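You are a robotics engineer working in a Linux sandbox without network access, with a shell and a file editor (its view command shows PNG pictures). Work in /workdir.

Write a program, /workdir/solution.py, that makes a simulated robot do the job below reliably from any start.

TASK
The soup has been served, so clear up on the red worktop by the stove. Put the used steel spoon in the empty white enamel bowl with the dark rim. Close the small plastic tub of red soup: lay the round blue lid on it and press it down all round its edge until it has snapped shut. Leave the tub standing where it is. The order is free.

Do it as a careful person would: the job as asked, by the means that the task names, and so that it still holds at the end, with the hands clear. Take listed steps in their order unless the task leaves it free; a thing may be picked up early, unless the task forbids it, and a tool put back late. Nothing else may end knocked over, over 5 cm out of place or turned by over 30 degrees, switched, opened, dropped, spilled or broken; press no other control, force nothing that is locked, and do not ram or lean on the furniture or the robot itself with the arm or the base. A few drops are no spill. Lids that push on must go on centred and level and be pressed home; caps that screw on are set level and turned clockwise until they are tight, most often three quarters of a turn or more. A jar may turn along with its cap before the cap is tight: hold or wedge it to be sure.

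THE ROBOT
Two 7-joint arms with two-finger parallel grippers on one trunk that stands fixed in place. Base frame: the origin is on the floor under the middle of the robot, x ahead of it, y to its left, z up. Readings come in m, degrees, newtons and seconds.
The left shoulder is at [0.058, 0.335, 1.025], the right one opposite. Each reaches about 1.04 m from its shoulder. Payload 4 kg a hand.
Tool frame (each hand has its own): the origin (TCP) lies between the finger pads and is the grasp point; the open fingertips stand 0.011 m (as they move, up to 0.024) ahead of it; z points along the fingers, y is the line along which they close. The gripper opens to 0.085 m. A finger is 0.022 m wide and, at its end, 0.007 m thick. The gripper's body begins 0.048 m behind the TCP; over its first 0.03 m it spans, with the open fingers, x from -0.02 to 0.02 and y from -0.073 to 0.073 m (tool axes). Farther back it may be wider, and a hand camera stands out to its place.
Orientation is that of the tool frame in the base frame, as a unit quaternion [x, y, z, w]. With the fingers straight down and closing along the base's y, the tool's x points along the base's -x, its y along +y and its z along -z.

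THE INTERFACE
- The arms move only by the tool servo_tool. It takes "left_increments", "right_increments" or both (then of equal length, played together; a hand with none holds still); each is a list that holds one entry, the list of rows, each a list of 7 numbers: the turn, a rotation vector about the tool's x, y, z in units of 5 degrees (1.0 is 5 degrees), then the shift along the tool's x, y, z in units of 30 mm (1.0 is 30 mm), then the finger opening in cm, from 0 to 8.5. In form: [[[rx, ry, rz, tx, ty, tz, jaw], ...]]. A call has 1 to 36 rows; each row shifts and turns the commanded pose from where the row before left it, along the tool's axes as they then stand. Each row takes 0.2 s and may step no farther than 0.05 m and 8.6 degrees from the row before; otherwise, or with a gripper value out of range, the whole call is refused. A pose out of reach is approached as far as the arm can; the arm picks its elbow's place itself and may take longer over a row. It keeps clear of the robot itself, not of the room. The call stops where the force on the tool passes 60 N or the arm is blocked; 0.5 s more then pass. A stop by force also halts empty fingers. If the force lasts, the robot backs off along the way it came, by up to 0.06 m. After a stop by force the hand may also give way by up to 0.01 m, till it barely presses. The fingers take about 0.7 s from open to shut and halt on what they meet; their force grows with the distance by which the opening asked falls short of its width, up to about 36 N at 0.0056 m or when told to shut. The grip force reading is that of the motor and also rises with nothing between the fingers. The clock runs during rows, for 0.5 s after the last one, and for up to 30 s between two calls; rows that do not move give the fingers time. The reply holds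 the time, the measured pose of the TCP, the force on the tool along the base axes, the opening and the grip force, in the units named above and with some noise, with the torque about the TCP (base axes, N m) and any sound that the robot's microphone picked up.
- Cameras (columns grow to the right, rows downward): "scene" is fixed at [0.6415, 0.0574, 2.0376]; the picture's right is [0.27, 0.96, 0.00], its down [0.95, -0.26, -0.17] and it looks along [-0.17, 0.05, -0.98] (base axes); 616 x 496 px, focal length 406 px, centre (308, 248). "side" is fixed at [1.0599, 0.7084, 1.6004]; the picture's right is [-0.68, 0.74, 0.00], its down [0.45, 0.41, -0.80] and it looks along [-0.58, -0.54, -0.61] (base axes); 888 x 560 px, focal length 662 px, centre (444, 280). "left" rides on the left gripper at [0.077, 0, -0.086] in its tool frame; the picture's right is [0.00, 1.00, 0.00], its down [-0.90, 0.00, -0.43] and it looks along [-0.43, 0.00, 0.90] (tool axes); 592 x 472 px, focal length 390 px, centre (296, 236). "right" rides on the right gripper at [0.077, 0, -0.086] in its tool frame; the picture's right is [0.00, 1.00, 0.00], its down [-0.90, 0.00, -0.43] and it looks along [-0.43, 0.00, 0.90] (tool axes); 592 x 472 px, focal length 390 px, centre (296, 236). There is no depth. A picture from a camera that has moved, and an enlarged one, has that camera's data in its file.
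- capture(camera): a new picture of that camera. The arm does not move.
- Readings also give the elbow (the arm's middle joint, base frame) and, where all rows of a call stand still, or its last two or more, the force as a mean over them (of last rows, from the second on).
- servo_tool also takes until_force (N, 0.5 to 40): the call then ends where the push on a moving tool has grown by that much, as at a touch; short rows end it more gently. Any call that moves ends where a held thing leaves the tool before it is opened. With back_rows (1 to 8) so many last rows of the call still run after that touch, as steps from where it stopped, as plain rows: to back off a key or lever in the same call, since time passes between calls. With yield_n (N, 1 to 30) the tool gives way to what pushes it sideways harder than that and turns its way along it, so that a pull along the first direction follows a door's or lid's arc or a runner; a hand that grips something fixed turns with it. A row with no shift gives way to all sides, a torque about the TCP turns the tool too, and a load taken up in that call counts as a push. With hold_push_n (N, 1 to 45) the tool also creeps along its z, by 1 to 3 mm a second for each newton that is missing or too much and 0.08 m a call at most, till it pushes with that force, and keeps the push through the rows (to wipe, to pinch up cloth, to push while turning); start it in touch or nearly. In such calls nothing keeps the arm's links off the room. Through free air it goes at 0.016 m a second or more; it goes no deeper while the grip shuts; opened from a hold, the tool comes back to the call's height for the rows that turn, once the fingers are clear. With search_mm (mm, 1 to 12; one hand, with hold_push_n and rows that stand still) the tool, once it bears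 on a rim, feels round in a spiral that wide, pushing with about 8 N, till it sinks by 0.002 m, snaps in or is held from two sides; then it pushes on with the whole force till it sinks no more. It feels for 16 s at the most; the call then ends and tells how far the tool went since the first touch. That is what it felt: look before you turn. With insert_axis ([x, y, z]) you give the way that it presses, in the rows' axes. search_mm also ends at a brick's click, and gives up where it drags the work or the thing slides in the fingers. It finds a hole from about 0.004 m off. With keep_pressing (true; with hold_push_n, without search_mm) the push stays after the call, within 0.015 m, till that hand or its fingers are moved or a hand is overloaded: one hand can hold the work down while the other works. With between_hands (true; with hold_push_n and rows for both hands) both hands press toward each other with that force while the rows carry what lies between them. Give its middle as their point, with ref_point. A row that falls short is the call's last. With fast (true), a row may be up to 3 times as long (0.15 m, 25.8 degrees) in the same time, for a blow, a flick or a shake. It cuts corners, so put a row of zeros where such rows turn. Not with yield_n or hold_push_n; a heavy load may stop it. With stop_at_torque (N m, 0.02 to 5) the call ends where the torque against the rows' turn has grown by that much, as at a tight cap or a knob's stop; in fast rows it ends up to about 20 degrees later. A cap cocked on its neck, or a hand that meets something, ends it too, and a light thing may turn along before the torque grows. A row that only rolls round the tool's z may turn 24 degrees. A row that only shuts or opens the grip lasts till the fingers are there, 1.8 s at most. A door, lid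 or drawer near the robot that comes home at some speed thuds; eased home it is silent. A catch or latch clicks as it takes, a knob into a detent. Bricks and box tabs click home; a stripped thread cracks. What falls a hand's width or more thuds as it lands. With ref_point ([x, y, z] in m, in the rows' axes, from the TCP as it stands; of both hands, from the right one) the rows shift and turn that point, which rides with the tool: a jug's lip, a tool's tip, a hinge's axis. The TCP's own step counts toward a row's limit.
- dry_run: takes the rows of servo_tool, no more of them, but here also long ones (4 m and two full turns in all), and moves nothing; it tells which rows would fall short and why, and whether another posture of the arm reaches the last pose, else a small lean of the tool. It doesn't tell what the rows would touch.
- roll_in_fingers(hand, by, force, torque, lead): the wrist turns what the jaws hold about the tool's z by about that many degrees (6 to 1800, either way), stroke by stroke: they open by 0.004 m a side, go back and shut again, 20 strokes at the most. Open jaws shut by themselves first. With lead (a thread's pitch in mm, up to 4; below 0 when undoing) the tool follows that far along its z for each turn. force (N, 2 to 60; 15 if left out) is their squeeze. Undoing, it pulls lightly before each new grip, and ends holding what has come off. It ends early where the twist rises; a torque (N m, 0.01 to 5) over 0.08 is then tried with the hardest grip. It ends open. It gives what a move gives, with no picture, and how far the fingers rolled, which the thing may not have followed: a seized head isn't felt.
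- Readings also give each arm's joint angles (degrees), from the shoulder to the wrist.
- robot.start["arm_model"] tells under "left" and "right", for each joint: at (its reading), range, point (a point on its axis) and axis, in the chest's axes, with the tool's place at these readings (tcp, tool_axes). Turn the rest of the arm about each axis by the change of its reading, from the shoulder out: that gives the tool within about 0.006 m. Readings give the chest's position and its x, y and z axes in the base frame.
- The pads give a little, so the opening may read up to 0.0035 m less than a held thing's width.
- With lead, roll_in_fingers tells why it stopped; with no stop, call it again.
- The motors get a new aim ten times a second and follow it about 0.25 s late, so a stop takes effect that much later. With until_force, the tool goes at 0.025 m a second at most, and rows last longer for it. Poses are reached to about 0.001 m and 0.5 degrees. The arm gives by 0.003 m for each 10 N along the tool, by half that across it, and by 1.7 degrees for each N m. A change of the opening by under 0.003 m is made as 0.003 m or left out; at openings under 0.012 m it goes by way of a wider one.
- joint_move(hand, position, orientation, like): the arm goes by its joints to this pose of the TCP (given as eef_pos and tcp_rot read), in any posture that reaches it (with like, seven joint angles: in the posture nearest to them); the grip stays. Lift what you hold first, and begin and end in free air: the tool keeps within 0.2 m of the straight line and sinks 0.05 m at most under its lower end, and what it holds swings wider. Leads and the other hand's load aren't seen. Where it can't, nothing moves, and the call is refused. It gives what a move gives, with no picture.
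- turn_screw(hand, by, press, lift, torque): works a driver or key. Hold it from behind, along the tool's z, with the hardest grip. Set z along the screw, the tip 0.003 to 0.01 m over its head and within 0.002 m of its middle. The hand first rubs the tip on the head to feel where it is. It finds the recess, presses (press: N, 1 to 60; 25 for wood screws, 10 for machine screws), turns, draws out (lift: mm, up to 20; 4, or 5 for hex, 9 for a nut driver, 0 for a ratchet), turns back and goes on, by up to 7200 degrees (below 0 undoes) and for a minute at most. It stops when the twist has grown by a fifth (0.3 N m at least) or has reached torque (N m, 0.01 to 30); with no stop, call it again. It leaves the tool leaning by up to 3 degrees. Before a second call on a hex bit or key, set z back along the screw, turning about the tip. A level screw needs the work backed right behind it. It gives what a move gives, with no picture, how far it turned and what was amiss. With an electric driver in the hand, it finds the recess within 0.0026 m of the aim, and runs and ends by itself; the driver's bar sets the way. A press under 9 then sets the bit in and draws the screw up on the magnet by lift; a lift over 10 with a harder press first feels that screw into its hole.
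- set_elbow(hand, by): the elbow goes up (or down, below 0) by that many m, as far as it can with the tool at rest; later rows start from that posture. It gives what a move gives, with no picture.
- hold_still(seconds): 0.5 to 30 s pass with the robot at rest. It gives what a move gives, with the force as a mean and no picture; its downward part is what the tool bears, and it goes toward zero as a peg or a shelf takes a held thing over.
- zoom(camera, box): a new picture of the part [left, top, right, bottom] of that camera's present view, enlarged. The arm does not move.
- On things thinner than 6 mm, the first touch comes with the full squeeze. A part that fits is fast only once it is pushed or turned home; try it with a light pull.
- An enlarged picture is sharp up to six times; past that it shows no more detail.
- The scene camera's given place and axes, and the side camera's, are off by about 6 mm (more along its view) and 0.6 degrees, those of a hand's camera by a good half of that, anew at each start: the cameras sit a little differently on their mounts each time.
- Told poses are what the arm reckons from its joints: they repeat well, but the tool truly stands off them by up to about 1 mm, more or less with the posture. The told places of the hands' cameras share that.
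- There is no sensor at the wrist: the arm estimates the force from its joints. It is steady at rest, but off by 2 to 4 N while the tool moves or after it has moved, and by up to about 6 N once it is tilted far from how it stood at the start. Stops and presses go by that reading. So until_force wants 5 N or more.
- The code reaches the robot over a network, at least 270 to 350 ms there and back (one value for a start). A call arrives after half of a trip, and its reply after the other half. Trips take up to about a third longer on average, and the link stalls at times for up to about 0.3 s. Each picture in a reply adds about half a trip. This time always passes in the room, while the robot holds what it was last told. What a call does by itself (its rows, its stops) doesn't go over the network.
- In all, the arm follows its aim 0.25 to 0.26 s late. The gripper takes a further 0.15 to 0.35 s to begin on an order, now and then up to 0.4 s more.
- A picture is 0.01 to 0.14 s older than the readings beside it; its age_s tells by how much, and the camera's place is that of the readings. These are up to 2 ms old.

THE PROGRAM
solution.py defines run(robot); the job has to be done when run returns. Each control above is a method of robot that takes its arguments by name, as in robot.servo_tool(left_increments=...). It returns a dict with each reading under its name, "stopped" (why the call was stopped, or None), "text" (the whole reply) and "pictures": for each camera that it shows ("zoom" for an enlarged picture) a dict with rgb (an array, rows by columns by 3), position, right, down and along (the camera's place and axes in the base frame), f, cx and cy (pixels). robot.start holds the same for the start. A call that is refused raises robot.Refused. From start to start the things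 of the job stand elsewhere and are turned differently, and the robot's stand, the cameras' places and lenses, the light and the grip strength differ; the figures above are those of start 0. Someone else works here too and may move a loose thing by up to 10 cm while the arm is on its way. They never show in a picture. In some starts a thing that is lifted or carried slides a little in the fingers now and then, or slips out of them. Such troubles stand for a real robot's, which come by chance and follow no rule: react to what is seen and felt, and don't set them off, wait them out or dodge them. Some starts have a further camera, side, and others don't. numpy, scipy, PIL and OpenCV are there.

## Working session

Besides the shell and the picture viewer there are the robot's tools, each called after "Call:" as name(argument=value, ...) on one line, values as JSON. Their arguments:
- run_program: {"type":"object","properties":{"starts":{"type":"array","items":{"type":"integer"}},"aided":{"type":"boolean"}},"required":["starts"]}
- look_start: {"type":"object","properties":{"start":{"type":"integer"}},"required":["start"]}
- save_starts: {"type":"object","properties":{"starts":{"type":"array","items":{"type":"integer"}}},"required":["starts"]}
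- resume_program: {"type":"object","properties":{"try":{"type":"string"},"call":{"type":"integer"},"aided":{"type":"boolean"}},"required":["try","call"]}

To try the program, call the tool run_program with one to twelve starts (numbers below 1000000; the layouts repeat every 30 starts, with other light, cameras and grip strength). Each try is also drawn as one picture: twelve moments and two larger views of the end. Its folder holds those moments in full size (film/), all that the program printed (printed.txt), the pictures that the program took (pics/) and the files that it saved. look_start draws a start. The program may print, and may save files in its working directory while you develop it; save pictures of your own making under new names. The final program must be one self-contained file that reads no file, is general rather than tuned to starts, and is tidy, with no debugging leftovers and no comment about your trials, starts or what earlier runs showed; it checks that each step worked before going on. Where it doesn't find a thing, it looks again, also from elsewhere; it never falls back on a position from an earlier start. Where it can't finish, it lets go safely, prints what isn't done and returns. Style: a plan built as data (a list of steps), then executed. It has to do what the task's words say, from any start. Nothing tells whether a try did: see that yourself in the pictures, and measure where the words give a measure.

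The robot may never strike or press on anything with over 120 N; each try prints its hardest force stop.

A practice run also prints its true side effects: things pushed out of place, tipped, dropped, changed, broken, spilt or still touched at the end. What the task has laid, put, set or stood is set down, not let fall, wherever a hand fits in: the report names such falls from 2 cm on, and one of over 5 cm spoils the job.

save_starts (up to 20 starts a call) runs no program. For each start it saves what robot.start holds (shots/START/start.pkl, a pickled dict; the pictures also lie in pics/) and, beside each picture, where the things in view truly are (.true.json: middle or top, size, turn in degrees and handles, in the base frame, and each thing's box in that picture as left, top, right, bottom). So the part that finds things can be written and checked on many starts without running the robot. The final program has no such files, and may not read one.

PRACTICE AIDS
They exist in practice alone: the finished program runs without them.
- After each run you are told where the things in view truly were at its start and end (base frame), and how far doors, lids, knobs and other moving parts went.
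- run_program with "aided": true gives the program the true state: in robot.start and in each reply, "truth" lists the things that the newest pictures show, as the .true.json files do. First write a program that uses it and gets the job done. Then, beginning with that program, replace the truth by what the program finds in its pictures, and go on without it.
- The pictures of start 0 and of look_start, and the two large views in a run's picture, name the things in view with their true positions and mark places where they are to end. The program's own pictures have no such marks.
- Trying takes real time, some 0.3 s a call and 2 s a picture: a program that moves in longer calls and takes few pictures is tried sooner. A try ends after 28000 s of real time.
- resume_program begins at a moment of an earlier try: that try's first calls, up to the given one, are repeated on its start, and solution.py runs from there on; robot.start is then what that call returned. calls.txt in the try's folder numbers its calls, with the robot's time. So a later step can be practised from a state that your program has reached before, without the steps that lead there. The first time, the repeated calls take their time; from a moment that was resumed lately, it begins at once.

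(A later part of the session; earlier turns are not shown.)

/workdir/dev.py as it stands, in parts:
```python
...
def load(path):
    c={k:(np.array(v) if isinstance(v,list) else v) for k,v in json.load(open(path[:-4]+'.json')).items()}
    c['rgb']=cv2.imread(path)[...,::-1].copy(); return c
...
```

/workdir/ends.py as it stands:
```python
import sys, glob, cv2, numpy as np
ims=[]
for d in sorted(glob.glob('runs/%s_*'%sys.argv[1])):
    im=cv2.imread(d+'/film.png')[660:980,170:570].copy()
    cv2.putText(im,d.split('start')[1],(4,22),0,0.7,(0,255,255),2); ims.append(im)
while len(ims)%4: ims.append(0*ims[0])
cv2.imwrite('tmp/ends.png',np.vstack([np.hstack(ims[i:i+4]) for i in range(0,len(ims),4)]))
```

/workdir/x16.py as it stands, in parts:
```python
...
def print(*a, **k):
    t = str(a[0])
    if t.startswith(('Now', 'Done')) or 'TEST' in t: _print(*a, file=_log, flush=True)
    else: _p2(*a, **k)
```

```bash
cd /workdir && md5sum solution.py && python3 ends.py 073 && ls runs/073_start1050 runs/073_start1050/film runs/073_start1050/pics && cat runs/073_start1050/printed.txt && cat runs/073_start1050/calls.txt | cut -c1-160 | head -120
```

```text
4ced90113376ac2aa418d3d3fe6631f1  solution.py
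runs/073_start1050:
calls.txt
film
film.png
pics
printed.txt
solution.py

runs/073_start1050/film:
00_0s.png
01_15s.png
02_35s.png
03_64s.png
04_84s.png
05_109s.png
06_132s.png
07_159s.png
08_191s.png
09_246s.png
10_291s.png
11_327s.png

runs/073_start1050/pics:
000_left.json
000_left.png
000_right.json
000_right.png
000_scene.json
000_scene.png
000_side.json
000_side.png
001_scene.json
001_scene.png
006_left.json
006_left.png
011_left.json
011_left.png
016_left.json
016_left.png
028_left.json
028_left.png
034_left.json
034_left.png
039_left.json
039_left.png
053_left.json
053_left.png
060_left.json
060_left.png
070_left.json
070_left.png
082_left.json
082_left.png
088_right.json
088_right.png
090_right.json
090_right.png
096_right.json
096_right.png
104_right.json
104_right.png
115_right.json
115_right.png
117_right.json
117_right.png
119_right.json
119_right.png
136_left.json
136_left.png
142_right.json
142_right.png
179_left.json
179_left.png
Now: put the spoon in the bowl.
Now: lay the lid on the tub.
Now: press the lid shut all round.
Done: put the spoon in the bowl.
Done: lay the lid on the tub.
Done: centre the lid.
Done: press the lid shut all round.
1 0.5 s capture
2 8.5 s joint_move
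3 15.2 s joint_move
4 15.6 s capture
5 21.6 s servo_tool
6 24.5 s joint_move
7 26.6 s servo_tool
8 27.0 s capture
9 29.1 s servo_tool
10 30.4 s servo_tool
11 31.4 s servo_tool
12 31.7 s capture
13 34.7 s servo_tool
14 35.8 s servo_tool
15 41.2 s servo_tool
16 42.9 s servo_tool
17 44.5 s servo_tool
18 46.8 s servo_tool
19 48.8 s joint_move
20 50.8 s servo_tool
21 51.2 s capture
22 56.2 s servo_tool
23 63.5 s joint_move
24 65.6 s servo_tool
25 65.9 s capture
26 68.1 s servo_tool
27 69.4 s servo_tool
28 70.5 s servo_tool
29 70.9 s capture
30 74.0 s servo_tool
31 75.1 s servo_tool
32 77.2 s servo_tool
33 83.8 s servo_tool
34 85.3 s servo_tool
35 86.9 s servo_tool
36 88.5 s servo_tool
37 91.2 s servo_tool
38 94.2 s joint_move
39 95.9 s servo_tool
40 96.2 s capture
41 102.3 s joint_move
42 106.7 s joint_move
43 108.6 s servo_tool
44 110.7 s servo_tool
45 111.0 s capture
46 113.5 s servo_tool
47 114.5 s servo_tool
48 117.2 s servo_tool
49 118.8 s servo_tool
50 120.1 s servo_tool
51 122.5 s servo_tool
52 126.8 s servo_tool
53 127.1 s capture
54 132.0 s servo_tool
55 135.0 s servo_tool
56 136.5 s servo_tool
57 138.2 s servo_tool
58 139.9 s servo_tool
59 142.1 s servo_tool
60 145.7 s joint_move
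61 147.5 s servo_tool
62 147.8 s capture
63 152.9 s joint_move
64 154.9 s servo_tool
65 158.5 s joint_move
66 160.3 s servo_tool
67 160.7 s capture
68 162.9 s servo_tool
69 163.3 s capture
70 166.1 s servo_tool
71 168.1 s servo_tool
72 169.4 s servo_tool
73 171.7 s servo_tool
74 172.0 s capture
75 173.8 s servo_tool
76 175.7 s servo_tool
77 181.1 s joint_move
78 185.2 s joint_move
79 186.6 s servo_tool
80 188.7 s servo_tool
81 189.1 s capture
82 191.4 s servo_tool
83 192.4 s servo_tool
84 195.1 s servo_tool
85 196.8 s servo_tool
86 198.0 s servo_tool
87 199.5 s servo_tool
88 201.1 s servo_tool
89 203.3 s servo_tool
90 203.7 s capture
91 207.5 s servo_tool
92 207.9 s capture
93 209.7 s servo_tool
94 210.0 s capture
95 211.7 s servo_tool
96 212.8 s servo_tool
97 215.6 s servo_tool
98 217.1 s servo_tool
99 218.9 s servo_tool
100 220.4 s servo_tool
101 223.6 s servo_tool
102 225.3 s servo_tool
103 233.0 s servo_tool
104 234.8 s servo_tool
105 237.1 s servo_tool
106 246.3 s joint_move
107 249.3 s joint_move
108 249.6 s capture
109 253.7 s joint_move
110 256.3 s servo_tool
111 260.4 s joint_move
112 262.6 s servo_tool
113 263.0 s capture
114 264.6 s servo_tool
115 270.5 s servo_tool
116 272.1 s servo_tool
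117 273.1 s servo_tool
118 275.2 s servo_tool
119 276.9 s servo_tool
120 279.3 s servo_tool
```

View /workdir/tmp/ends.png

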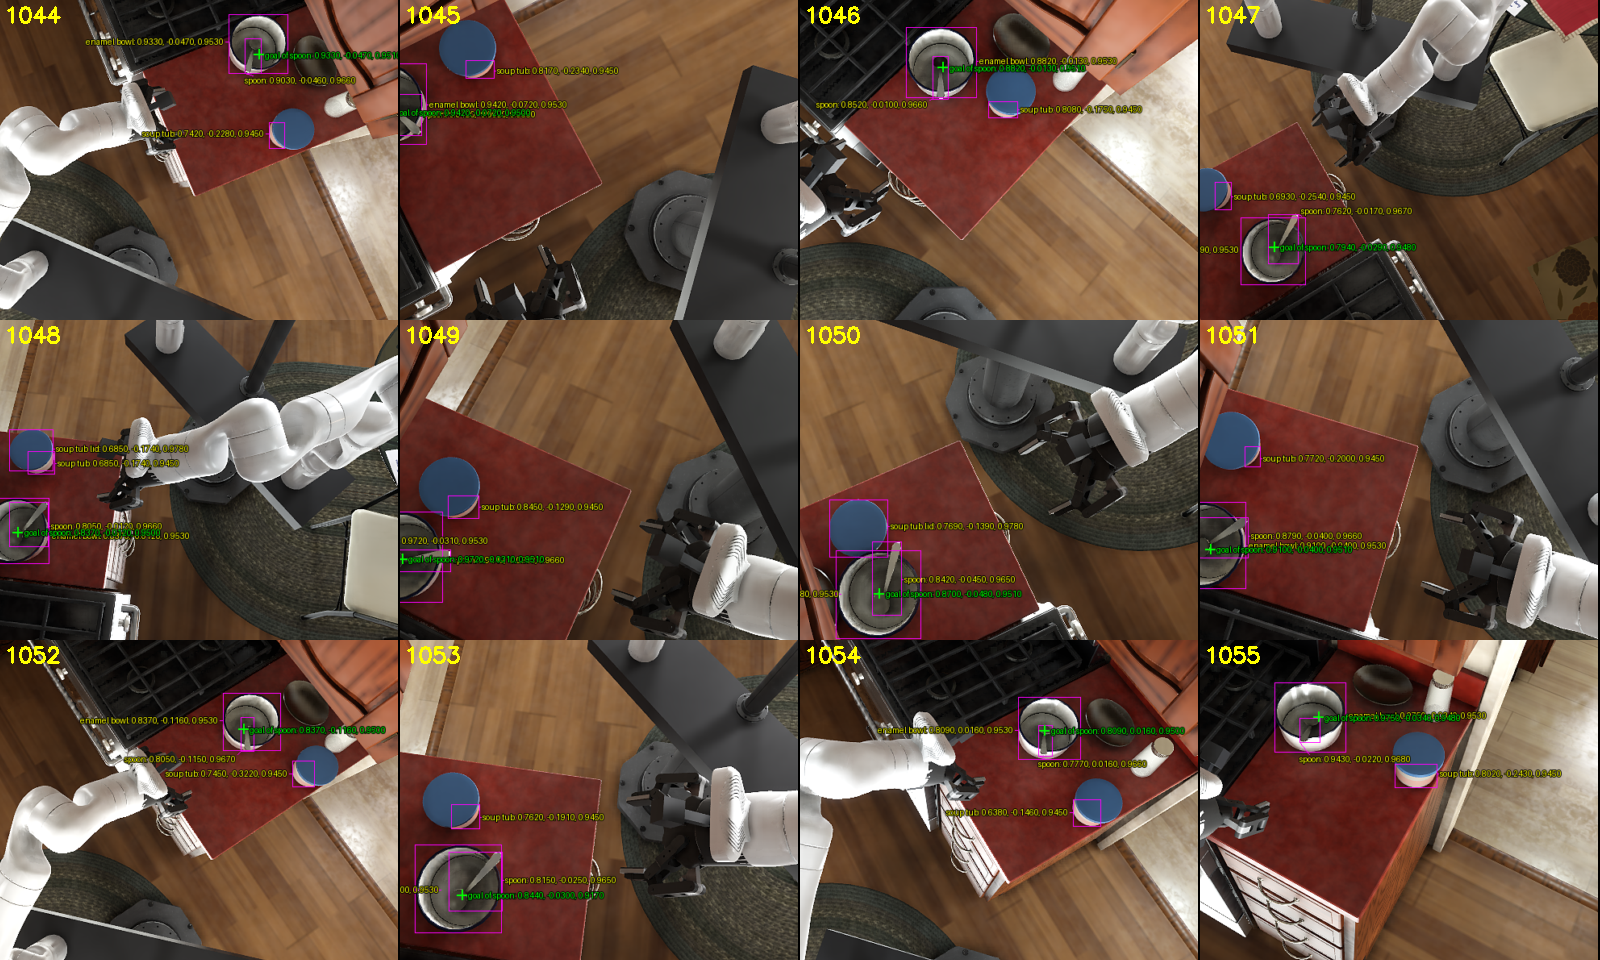

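View /workdir/runs/073_start1050/film.png

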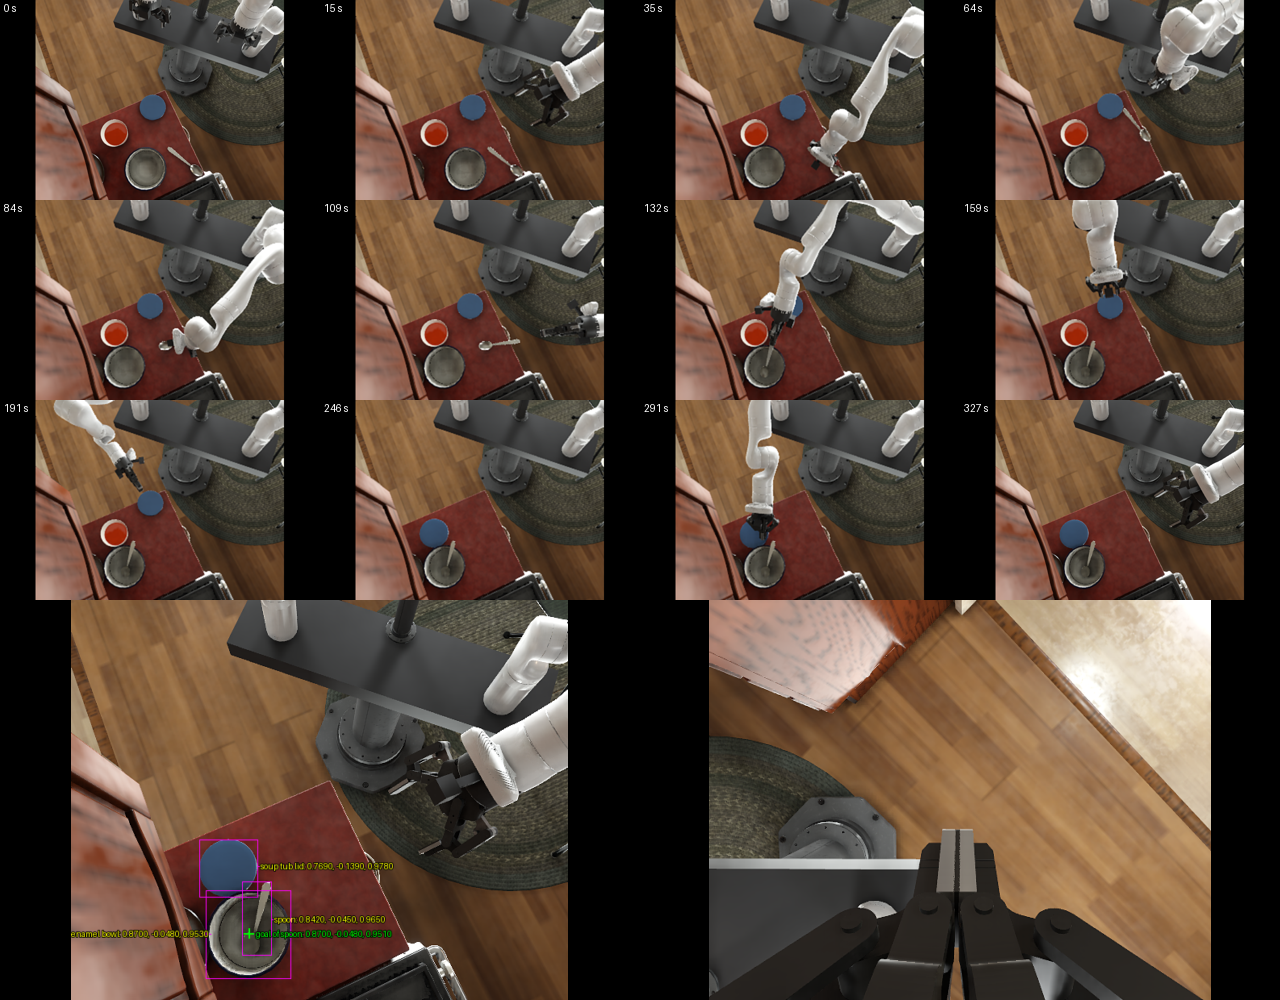

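```bash
cd /workdir && python3 - <<'E'
import cv2, glob, numpy as np, os
fs = sorted(glob.glob('runs/073_start1050/pics/*.png'))
fs = [f for f in fs if 'side' not in f][2:18]
ims=[]
for f in fs:
    im=cv2.resize(cv2.imread(f),(400,320))
    cv2.putText(im,os.path.basename(f),(5,20),0,0.7,(0,255,255),2)
    ims.append(im)
while len(ims)%4: ims.append(np.zeros_like(ims[0]))
cv2.imwrite('tmp/p1050.png',np.vstack([np.hstack(ims[i:i+4]) for i in range(0,len(ims),4)]))
E
cat runs/073_start1048/printed.txt; ls runs/073_start1048/pics | grep png | tr '\n' ' '
```

```text
Now: put the spoon in the bowl.
That did not work: the spoon is no longer where it was.
Now: put the spoon in the bowl.
Now: lay the lid on the tub.
That did not work: the lid is no longer where it was.
Now: lay the lid on the tub.
Now: press the lid shut all round.
Done: put the spoon in the bowl.
Done: lay the lid on the tub.
Done: centre the lid.
Done: press the lid shut all round.
000_left.png 000_right.png 000_scene.png 000_side.png 001_scene.png 006_left.png 012_left.png 017_left.png 024_left.png 030_left.png 035_left.png 049_left.png 056_left.png 066_left.png 078_left.png 084_right.png 090_left.png 095_right.png 097_right.png 103_right.png 112_right.png 122_right.png 124_right.png 127_right.png 143_left.png 149_right.png 186_left.png 
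```

View /workdir/tmp/p1050.png

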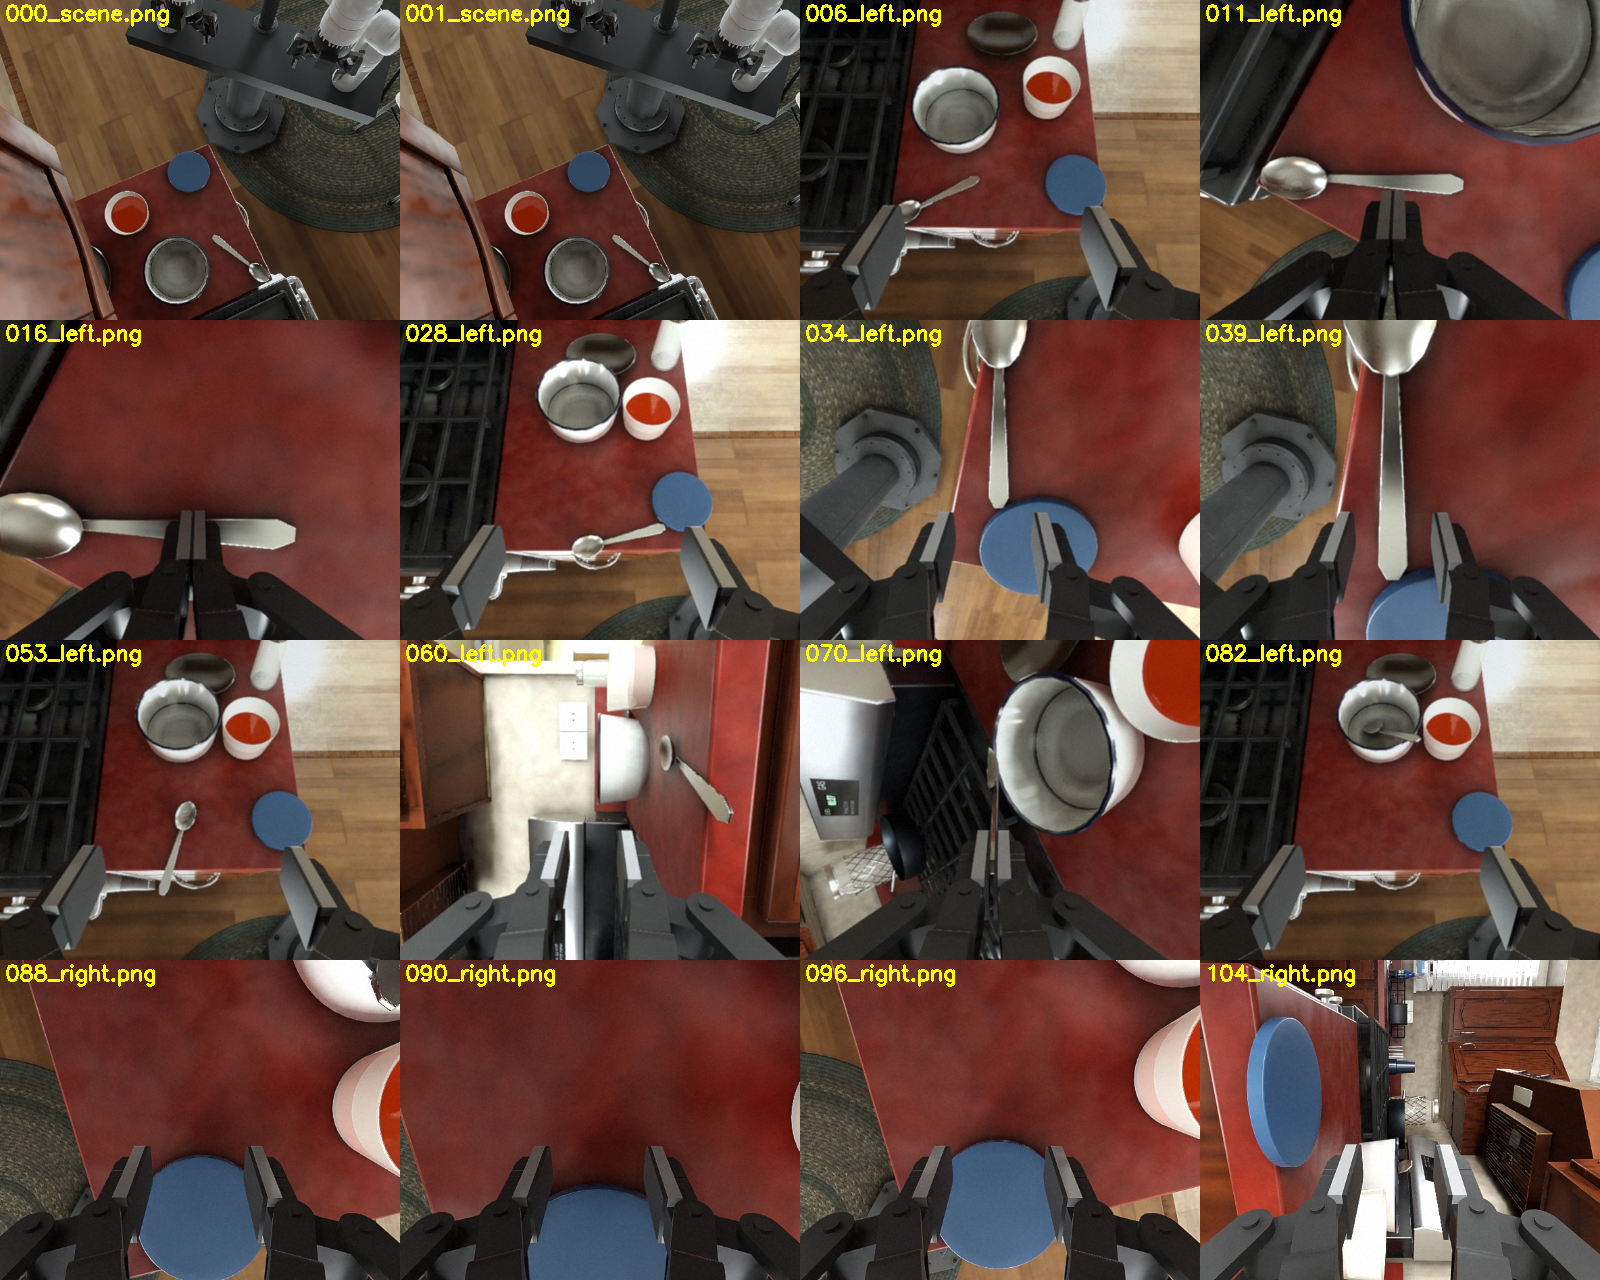

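```bash
cd /workdir && python3 - <<'E'
import cv2, glob, numpy as np, os, json
bowl0=np.array([0.849,0.031]); 
for n in ['011_left','016_left']:
    j=json.load(open(f'runs/073_start1050/pics/{n}.json'))
    print(n,{k:j[k] for k in j if k in('position','right','down','along','f','cx','cy')})
    p=np.array(j['position']); print(' camera to old bowl axis', np.linalg.norm(p[:2]-bowl0).round(3),' camera over rim',(p[2]-0.99).round(3))
    im=cv2.imread(f'runs/073_start1050/pics/{n}.png')
    for z,r in((0.99,0.08),(0.917,0.06)):
        a=np.linspace(0,2*np.pi,120); P=np.c_[bowl0[0]+r*np.cos(a),bowl0[1]+r*np.sin(a),np.full(120,z)]-p
        d=P@np.array(j['along']); u=P@np.array(j['right'])/d*j['f']+j['cx']; v=P@np.array(j['down'])/d*j['f']+j['cy']
        for x,y,dd in zip(u,v,d):
            if dd>0 and abs(x)<5000 and abs(y)<5000: cv2.circle(im,(int(x),int(y)),2,(0,255,0),-1)
    cv2.imwrite(f'tmp/{n}.png',im)
row=[cv2.resize(cv2.imread(f'tmp/{n}.png'),(400,320)) for n in ['011_left','016_left']]
for n in ['078_left','084_right','090_left','095_right']:
    im=cv2.resize(cv2.imread(f'runs/073_start1048/pics/{n}.png'),(400,320)); cv2.putText(im,'1048 '+n,(5,20),0,0.7,(0,255,255),2); row.append(im)
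cv2.imwrite('tmp/q.png',np.vstack([np.hstack(row[:3]),np.hstack(row[3:])]))
E
```

```text
011_left {'position': [0.7959, 0.133, 1.1417], 'right': [-0.2594, -0.9658, 0.0006], 'down': [-0.9611, 0.2582, 0.0983], 'along': [-0.095, 0.0249, -0.9952], 'f': 389.6, 'cx': 296.0, 'cy': 236.0}
 camera to old bowl axis 0.115  camera over rim 0.152
016_left {'position': [0.7969, 0.1314, 1.057], 'right': [-0.2597, -0.9657, 0.001], 'down': [-0.961, 0.2585, 0.0982], 'along': [-0.0952, 0.0245, -0.9952], 'f': 389.6, 'cx': 296.0, 'cy': 236.0}
 camera to old bowl axis 0.113  camera over rim 0.067
```

View /workdir/tmp/q.png

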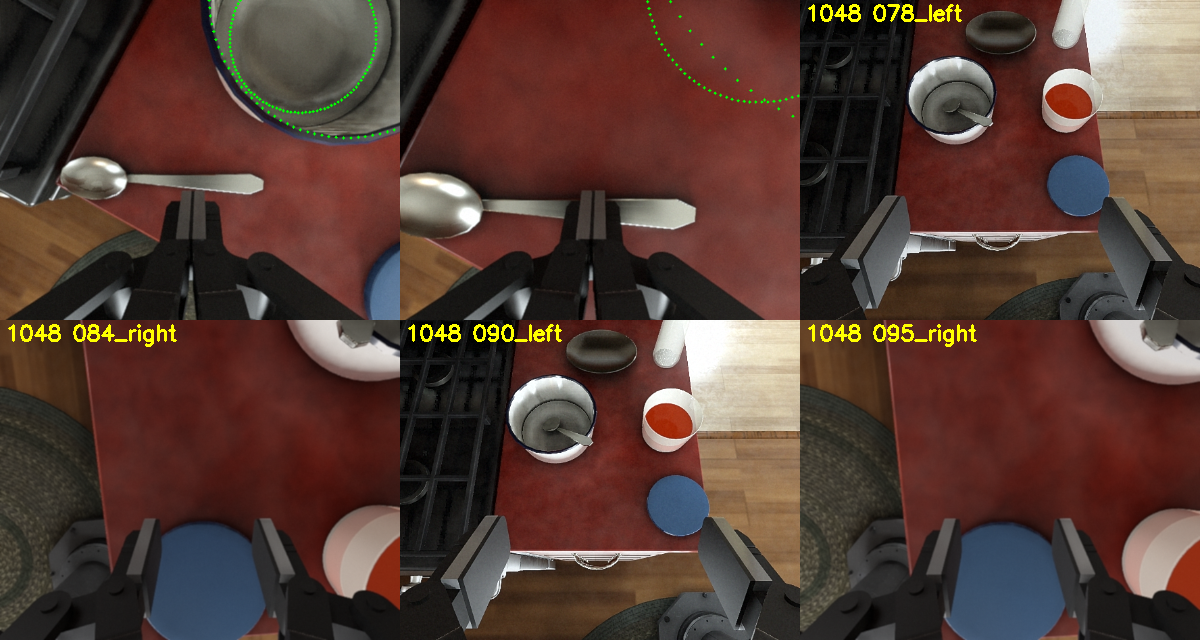

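```bash
cd /workdir && grep -n "no longer where" solution.py && ls parts && wc -l solution.py && grep -n "^def \|^class \|^    def " solution.py
```

```text
972:        raise Trouble('the spoon is no longer where it was')
1154:        raise Trouble('the bowl is no longer where it was')
1192:        raise Trouble('the lid is no longer where it was')
1226:        raise Trouble('the lid is no longer where it was')
1316:            raise Trouble('the tub is no longer where it was')
1341:        raise Trouble('the tub is no longer where it was')
a_base.py
b_view.py
c_find.py
d_arm.py
e_spoonplan.py
f_motion.py
g_job.py
h_spoon.py
i_lid.py
j_plan.py
1482 solution.py
27:class Trouble(Exception):
33:def unit(v):
38:def heading(degrees):
43:def bearing(v):
47:def wrap(degrees):
51:def at_height(points, z):
55:def apart(a, b):
60:def grid(*values):
65:def turn(axis, degrees):
69:def turned(axes, v):
73:def tool_axes(azimuth, tilt, roll):
78:def between(a, b, pace, swing):
86:def shifted(pose, by):
90:def pick(poses, which):
96:class View:
99:    def __init__(self, picture):
112:    def remounted(self, mount):
119:    def pixels(self, points):
123:    def hide(self, corners):
127:    def hide_round(self, centre, radius, foot_radius, height):
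131:    def shows(self, pixels):
134:    def scale(self, point):
139:def sample(image, pixels):
145:def contrast(view, image, points, outward, most):
155:def in_picture(view, points, along, outward):
163:def fit_edges(view, image, outline, guess, spread, reaches, least_step):
197:def calibrate(view, pose, gap):
216:class Worktop:
222:    def u(self):
226:    def v(self):
229:    def local(self, points):
232:    def point(self, u, v, z):
235:    def places(self, z, pace):
240:class Spoon:
244:    def point(self, along):
248:def worktop_edges(view, corner, azimuth, count):
256:def fit_worktop(view, near, reach):
264:def find_worktop(view):
276:def round_outline(view, shape, centre, normal=UP):
297:def fit_round(view, image, shape, guess, step, reach=0.006):
305:def round_scores(view, image, shape, places, step):
315:def find_round(view, image, shape, places, step, accept):
330:def find_tub(view, top):
335:def find_tub_under(view, lid):
346:def find_bowl(view, top):
351:def fit_tilted_lid(view, guess, normal=UP, reach=0.012):
359:def find_lid(view, top):
376:def shows_lid(view, lid):
383:def handle_width(along):
392:def spoon_outline(view, centre, azimuth, blur=0.0):
399:def fit_spoon(view, near):
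407:def find_spoon(view, top):
420:    def redness(azimuth, share, beyond):
436:def find_handle(view, bowl):
454:def tip_reach(gap):
459:def hand_balls(gap):
470:def carried(balls, pose):
476:class Room:
490:    def __init__(self, top, posts=(), bowl=None, back=0.4):
495:    def is_clear(self, balls):
511:class Chain:
514:    def __init__(self, model, chest, chest_axes):
522:    def forward(self, postures):
534:    def solve(self, postures, pose, rounds):
545:    def allows(self, postures):
549:    def postures_for(self, pose):
561:    def wrist(pose):
564:    def stretch(self, pose):
567:    def drawn_in(self, pose, stretch):
573:    def balls(self, postures, gap):
580:    def can_swing(self, first, last, room, gap):
590:    def follow(self, postures, stops, room, gap):
607:def entry_above(chain, top, pose):
615:def approach_stops(chain, top, pose):
621:def leaving_stops(chain, top, pose):
628:def fingertip_pose(point, axes, gap=0.0):
634:def edge_on(tip, azimuth, tilt=90, roll=90):
640:def pinch_stops(pinch):
648:class Arm:
651:    def __init__(self, robot, side):
663:    def pose(self):
668:    def posture(self):
672:    def gap(self):
676:    def holds(self):
679:    def play(self, poses, **options):
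700:    def move(self, *stops, pace=0.03, swing=7):
711:    def settle(self, pose, pace=0.01):
716:    def feel(self, pose, force, pace=0.002):
727:    def set_jaws(self, opening):
732:    def set_down(self, pose, opening):
741:    def withdraw(self, top):
747:    def swing(self, pose, posture, room):
755:    def try_swing(self, pose, posture, room):
767:    def joint_move(self, pose, posture):
779:    def park(self, room):
787:    def look(self):
804:    def passable(self, room, stops, gap):
810:    def plan(self, room, stops, gap, costs):
827:class Scene:
838:    def complete(self):
842:    def covered(self):
848:    def centred(self):
851:    def note(self, view, spoon_lifted):
866:    def can_slide(self, path, radius, itself):
876:    def room(self, *without):
884:class Job:
885:    def __init__(self, robot):
895:    def vary(self, failed_rounds):
901:    def take(self, side):
913:def locate_worktop(job):
925:def look_from(job, side, u, v, z, azimuth, tilt):
934:def survey(job):
962:def look_at_spoon(job):
977:def face_pinch(spoon, roll):
981:def carry_stops(pinch, bowl, azimuth, roll):
987:def ways_to_bowl(job, spoons):
1001:def spoon_slides(job):
1026:def spoon_holds(spoon, pinched):
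1037:def sliding_stops(hold, spoon, shift, twist, lead):
1046:def plan_slide(job, pinched):
1068:def touch_down(arm, pose, press):
1078:def slide_spoon(job):
1107:def bring_spoon_to_edge(job):
1122:def pinch_faces(arm, pinch, thickness, name):
1136:def pick_up_spoon(job):
1148:def set_spoon_in_bowl(job):
1173:def pushing_pose(lid, way, axes, gap, low):
1187:def look_at_lid(job, most=0.008):
1199:def slide_lid(job):
1236:def lid_pinch(lid, azimuth):
1240:def lift_stops(pinch, inward):
1246:def laying_stops(tub, azimuth):
1254:def plan_lid(job):
1271:def bring_lid_to_edge(job):
1283:def pick_up_lid(job):
1296:def lid_in_hand(arm, view):
1307:def lay_lid(job):
1334:def look_at_cover(job, entry, posture, hover):
1345:def centre_lid(job):
1371:def edge_points(lid):
1376:def snap_lid(job):
1396:def press_round_edge(job):
1413:class Goal:
1434:def let_go(job):
1446:def recover(job):
1458:def run(robot):
```

```bash
cd /workdir && sed -n 1168,1235p solution.py && sed -n 274,380p solution.py && sed -n 1410,1482p solution.py && sed -n 58,100p runs/073_start1048/calls.txt | tr '\n' ';'
```

```text
LID_INSIDE = 0.024  # how far inside the free edge the lid's middle is left for taking it
PINCH_DEPTH = 0.015  # how far the fingertips reach in over its rim
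CARRY_Z = 1.06  # high enough for the lid to clear the tub even if it sags in the fingers


def pushing_pose(lid, way, axes, gap, low):
    """Poses at which the fingers, reaching down to `low`, just touch a lid from behind so as to push it `way`."""
    half = gap / 2
    points = grid((-0.011, 0, 0.011), (-half - 0.007, -half, half, half + 0.007), tip_reach(gap) - np.arange(0, 0.03, 0.001))
    points = points @ np.swapaxes(axes, -1, -2)
    height = low - points[..., 2].min(-1)
    touches = points[..., 2] + height[..., None] <= lid[..., 2:]
    across = np.cross(UP, way)
    middle = (turned(points, across) * touches).sum(-1, keepdims=True) / touches.sum(-1, keepdims=True)
    chord = np.sqrt(np.maximum(LID_R ** 2 - (turned(points, across) - middle) ** 2, 0))
    behind = np.where(touches, chord + turned(points, way), 0).max(-1, keepdims=True)
    return at_height(lid - behind * way - middle * across, height), axes


def look_at_lid(job, most=0.008):
    """See the lying lid and the worktop's edge from close by; both have to be about where they were."""
    scene, view = job.scene, job.arm.look()
    lid, support = fit_round(view, view.blue, LID, scene.lid, 60, most)
    if support < 0.2 or apart(lid, scene.lid) > most:
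        raise Trouble('the lid is no longer where it was')
    top, support = fit_worktop(view, scene.top, 0.008)
    if support > 0.3 and abs(top.local(lid) - scene.top.local(lid))[1] < 0.006:
        scene.top = top
    scene.lid = lid


def slide_lid(job):
    """Push the lid with two fingers to the free edge, or, where the tub is in the way, first to the front."""
    scene, top, room, arm = job.scene, job.scene.top, job.scene.room('lid'), job.take('right')
    goals = np.r_[grid(np.arange(0.05, 0.33, 0.01), [LID_INSIDE]), grid((0.07, 0.11), (0.08, 0.14, 0.2))]
    which, tilt, roll = grid(np.arange(len(goals)), (20, 30, 8, -15), (180, 0)).T
    u, v = goals[which].T
    goal, low = top.point(u, v, TOP_Z + LID_H), TOP_Z + 0.003
    lid = at_height(scene.lid, TOP_Z + LID_H)
    way = unit(goal - lid)
    axes = tool_axes(bearing(-way), tilt, roll)
    start, end = (pushing_pose(centre, way, axes, PUSH_GAP, low) for centre in (lid - 0.012 * way, goal))
    stops = approach_stops(arm.chain, top, start) + [start, end, shifted(end, 0.03 * UP - 0.008 * way)]
    path = lid + np.linspace(0, 1, 20)[:, None, None] * (goal - lid)
    free = (apart(goal, scene.tub) > 0.125) & (apart(goal, lid) > np.where(v > LID_INSIDE, 0.03, 0.004))
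    free &= scene.can_slide(path, LID_R, 'lid')
    cost = (20 * apart(goal, lid) + np.abs(tilt - 20) / 20 + 0.3 * (roll == 0) + 6 * (v > LID_INSIDE)
            + 60 * np.maximum(0.15 - apart(goal, scene.tub), 0) + 60 * np.maximum(0.07 - u, 0))
    best, posture = arm.plan(room, stops, PUSH_GAP, np.where(free, cost, np.inf))
    stops, way, axes = pick(stops, best), way[best], axes[best]
    arm.set_jaws(PUSH_GAP)
    arm.swing(stops[0], posture, room)
    arm.move(stops[1])
    look_at_lid(job)
    goal = scene.top.point(*top.local(goal[best]))
    start, end = (pushing_pose(centre, way, axes, PUSH_GAP, low) for centre in (scene.lid - 0.012 * way, goal))
    arm.move(shifted(start, 0.025 * UP), pace=0.015)
    if not shows_lid(arm.look(), scene.lid):
        raise Trouble('the lid is no longer where it was')
    if arm.feel(start, 6, pace=0.003) or arm.feel(end, 10, pace=0.005):
        raise Trouble('the fingers met something while pushing the lid')
    arm.move(shifted(end, -0.008 * way), pace=0.004)
    arm.move(shifted(end, 0.03 * UP - 0.008 * way), arm.chain.drawn_in(shifted(end, 0.1 * UP), 0.71), pace=0.015)
    scene.lid = goal
    look_at_lid(job, 0.02)
    arm.withdraw(top)




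def round_outline(view, shape, centre, normal=UP):
    """The outline, from any side, of a round thing with the middle of its top at `centre`."""
    radius, foot_radius, height = shape
    first = unit(np.cross([0, 1, 0], normal))
    plane = np.array([first, np.cross(normal, first)])
    eye = view.place - centre
    over, flare = eye @ normal, (radius - foot_radius) / max(height, 1e-6)
    grazing = np.degrees(np.arccos(np.clip((radius + flare * over) / np.linalg.norm(plane @ eye), -1, 1)))
    angles = np.arange(0, 360, 4.0)
    ring = heading(angles + bearing(plane @ eye))[:, :2] @ plane
    facing = np.abs(wrap(angles)) < grazing
    flanks = np.repeat(heading(bearing(plane @ eye) + np.array([-grazing, grazing]))[:, :2] @ plane, 12, 0)
    down = (foot_radius - radius) * flanks - height * normal
    points = np.r_[radius * ring, foot_radius * ring - height * normal,
                   radius * flanks + np.tile(np.linspace(0.2, 0.8, 12), 2)[:, None] * down]
    along = np.r_[np.tile(np.cross(normal, ring), (2, 1)), unit(down)]
    long_flanks = height * np.linalg.norm(plane @ unit(eye)) * view.scale(centre) > 12 and 0 < grazing
    exists = np.r_[facing != (over > 0), facing != (over < -height), [long_flanks] * 24]
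    return in_picture(view, centre + points, along, (points + height / 2 * normal) * exists[:, None])


def fit_round(view, image, shape, guess, step, reach=0.006):
    """Where an upright round thing near `guess` is, from the edges at which `image` falls outward."""
    values, support = fit_edges(
        view, image, lambda v: round_outline(view, np.add(shape, [v[3], v[3], 0]), v[:3]), [*guess, 0],
        [0.01, 0.01, 0.0005, 0.0005], np.maximum(3, np.array([reach, 0.003, 0.002]) * view.scale(guess)), step / 3)
    return at_height(values, guess[2]), support


def round_scores(view, image, shape, places, step):
    """How well the picture shows the outline of an upright round thing at each of these places."""
    radius, foot_radius, height = shape
    ring = heading(np.arange(32) * 360 / 32)
    points = places[:, None] + radius * ring
    facing = ((view.place - points) * (height * ring - (radius - foot_radius) * UP)).sum(-1, keepdims=True) > 0
    points = points + facing * ((foot_radius - radius) * ring - height * UP)
    return contrast(view, cv2.GaussianBlur(image, (0, 0), 0.7), points, 0.003 * ring, step)


def find_round(view, image, shape, places, step, accept):
    """The middle of the top of the round thing with this shape whose inside passes `accept`, seen from above."""
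    scores = round_scores(view, image, shape, places, step)
    disc = np.linspace(0.15, 0.85, 8)[:, None, None] * shape[0] * heading(np.arange(0, 360, 12))
    for _ in range(4):
        guess = places[scores.argmax()]
        centre, support = fit_round(view, image, shape, guess, step)
        inside = view.pixels(centre + disc)
        seen = view.shows(inside)
        if support > 0.55 and seen.any() and accept(lambda measure: sample(measure, inside)[seen]):
            return centre
        scores[apart(places, guess) < 0.03] = -1
    return None


def find_tub(view, top):
    return find_round(view, view.pale, TUB, top.places(TUB_Z, 0.004), 50,
                      lambda inside: (inside(view.warm) > 0.2).mean() > 0.12)


def find_tub_under(view, lid):
    """The tub from its foot and flanks, for a lid that lies on it."""
    rest = copy.copy(view)
    rest.clear = view.clear.copy()
    rest.hide_round(lid + 0.003 * UP, 1.02 * LID_R, 1.02 * LID_R, LID_H + 0.003)
    places = at_height(lid, TUB_Z) + grid(*[np.arange(-TUB_R, TUB_R, 0.002)] * 2, [0])
    guess = places[round_scores(rest, view.pale, TUB, places, 50).argmax()]
    tub, support = fit_round(rest, view.pale, TUB, guess, 50, 0.004)
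    return tub if support > 0.25 else None


def find_bowl(view, top):
    return find_round(view, np.log(view.pale + 15), BOWL, top.places(BOWL_Z, 0.003), 0.7,
                      lambda inside: ((np.abs(inside(view.warm)) < 0.1) & (inside(view.pale) > 25)).mean() > 0.6)


def fit_tilted_lid(view, guess, normal=UP, reach=0.012):
    """The middle of the lid's top and its upward direction, for a lid that need not lie level."""
    values, support = fit_edges(
        view, view.blue, lambda v: round_outline(view, LID, v[:3], unit([v[3], v[4], 1])), [*guess, *normal[:2]],
        [0.01, 0.01, 0.005, 0.1, 0.1], np.maximum(3, np.array([reach, reach / 2, 0.003, 0.0015]) * view.scale(guess)), 8)
    return values[:3], unit([values[3], values[4], 1]), support


def find_lid(view, top):
    """The lid and its upward direction, lying level on the worktop or else at any height and tilt."""
    lid = find_round(view, view.blue, LID, top.places(TOP_Z + LID_H, 0.004), 60,
                     lambda inside: (inside(view.blue) > 15).mean() > 0.5)
    guesses = [] if lid is None else [lid]
    places = top.places(TUB_Z + LID_H / 2, 0.004)
    disc = places[:, None] + np.concatenate([r * LID_R * heading(np.arange(0, 360, 30)) for r in (0.4, 0.9)])
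    blueness = np.clip(sample(view.blue, view.pixels(disc)), 0, 30).mean(1)
    if blueness.max() > 15:
        guesses.append(places[blueness > 0.95 * blueness.max()].mean(0))
    fits = [fit_tilted_lid(view, guess) for guess in guesses]
    centre, normal, support = max(fits, key=lambda fit: fit[2], default=(None, None, 0))
    if support < 0.6:
        return None, None
    return (lid, UP) if lid is not None and centre[2] < lid[2] + 0.015 else (centre, normal)


def shows_lid(view, lid):
    """Whether what the picture shows of this place is blue inside the lid's edge and not outside it."""
    rings = view.pixels(lid + np.multiply.outer((0.5, 0.85, 1.25), LID_R * heading(np.arange(0, 360, 5))))
    agrees = (sample(view.blue, rings) > 5) == np.array([[True], [True], [False]])
    return (view.shows(rings) & ~agrees).sum() <= 0.15 * view.shows(rings).sum()
# ---------------------------------------------------------------- the plan

@dataclass
class Goal:
    name: str
    steps: list
    tries: int
    done: callable
    ready: callable = lambda job: True


PLAN = [
    Goal('put the spoon in the bowl', [bring_spoon_to_edge, pick_up_spoon, set_spoon_in_bowl], tries=20,
         done=lambda job: job.scene.handle is not None),
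    Goal('lay the lid on the tub', [bring_lid_to_edge, pick_up_lid, lay_lid], tries=20,
         done=lambda job: job.scene.covered),
    Goal('centre the lid', [centre_lid], tries=4, ready=lambda job: job.scene.covered,
         done=lambda job: job.shut or (job.scene.centred and not job.resists)),
    Goal('press the lid shut all round', [snap_lid, press_round_edge], tries=6, ready=lambda job: job.scene.covered,
         done=lambda job: job.scene.covered and job.shut),
]
ROUND = 4  # after so many failed tries a goal lets the others go first


def let_go(job):
    """Take what is held back the way it came, set it down, and part the fingers."""
    arm = job.arm
    if arm.holds:
        origin, *stops = arm.trail or [arm.aim]
        if stops:
            arm.move(*stops[::-1], pace=0.012, swing=4)
        arm.set_down(origin, arm.gap + 0.025)
    elif arm.jaw == 0:
        arm.set_jaws(0.012)


def recover(job):
    """Get the hand empty and up into free air; tells whether it is empty."""
    for _ in range(3):
        try:
            let_go(job)
            job.arm.withdraw(job.scene.top)
            break
        except Trouble as trouble:
            print(f'While backing off: {trouble}.')
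    return not job.arm.holds


def run(robot):
    job = Job(robot)
    tried = {goal.name: 0 for goal in PLAN}
    while True:
        try:
            survey(job)
        except Trouble as trouble:
            print(f'Cannot go on: {trouble}.')
            break
        open_goals = [goal for goal in PLAN if tried[goal.name] < goal.tries and goal.ready(job) and not goal.done(job)]
        if not open_goals:
            break
        goal = min(open_goals, key=lambda goal: tried[goal.name] // ROUND)
        job.vary(tried[goal.name] // ROUND)
        tried[goal.name] += 1
        print(f'Now: {goal.name}.')
        try:
            for step in goal.steps:
                step(job)
        except Trouble as trouble:
            print(f'That did not work: {trouble}.')
            if not recover(job):
                break
    for goal in PLAN:
        print(f'{"Done" if goal.done(job) else "NOT DONE"}: {goal.name}.')
58 145.4 s capture;59 151.3 s joint_move;60 153.4 s servo_tool;61 157.1 s joint_move;62 158.9 s servo_tool;63 159.3 s capture;64 161.2 s servo_tool;65 163.1 s servo_tool;66 166.9 s joint_move;67 169.9 s joint_move;68 170.3 s capture;69 174.9 s joint_move;70 178.9 s joint_move;71 180.9 s servo_tool;72 181.4 s capture;73 183.8 s servo_tool;74 184.3 s capture;75 187.1 s servo_tool;76 189.8 s servo_tool;77 191.0 s servo_tool;78 193.3 s servo_tool;79 193.6 s capture;80 195.6 s servo_tool;81 197.5 s servo_tool;82 203.0 s joint_move;83 207.3 s joint_move;84 208.8 s servo_tool;85 210.9 s servo_tool;86 211.3 s capture;87 213.6 s servo_tool;88 214.8 s servo_tool;89 217.6 s servo_tool;90 219.3 s servo_tool;91 220.7 s servo_tool;92 222.2 s servo_tool;93 223.8 s servo_tool;94 225.9 s servo_tool;95 226.3 s capture;96 230.0 s servo_tool;97 230.4 s capture;98 232.3 s servo_tool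;99 232.8 s capture;100 234.7 s servo_tool;
```

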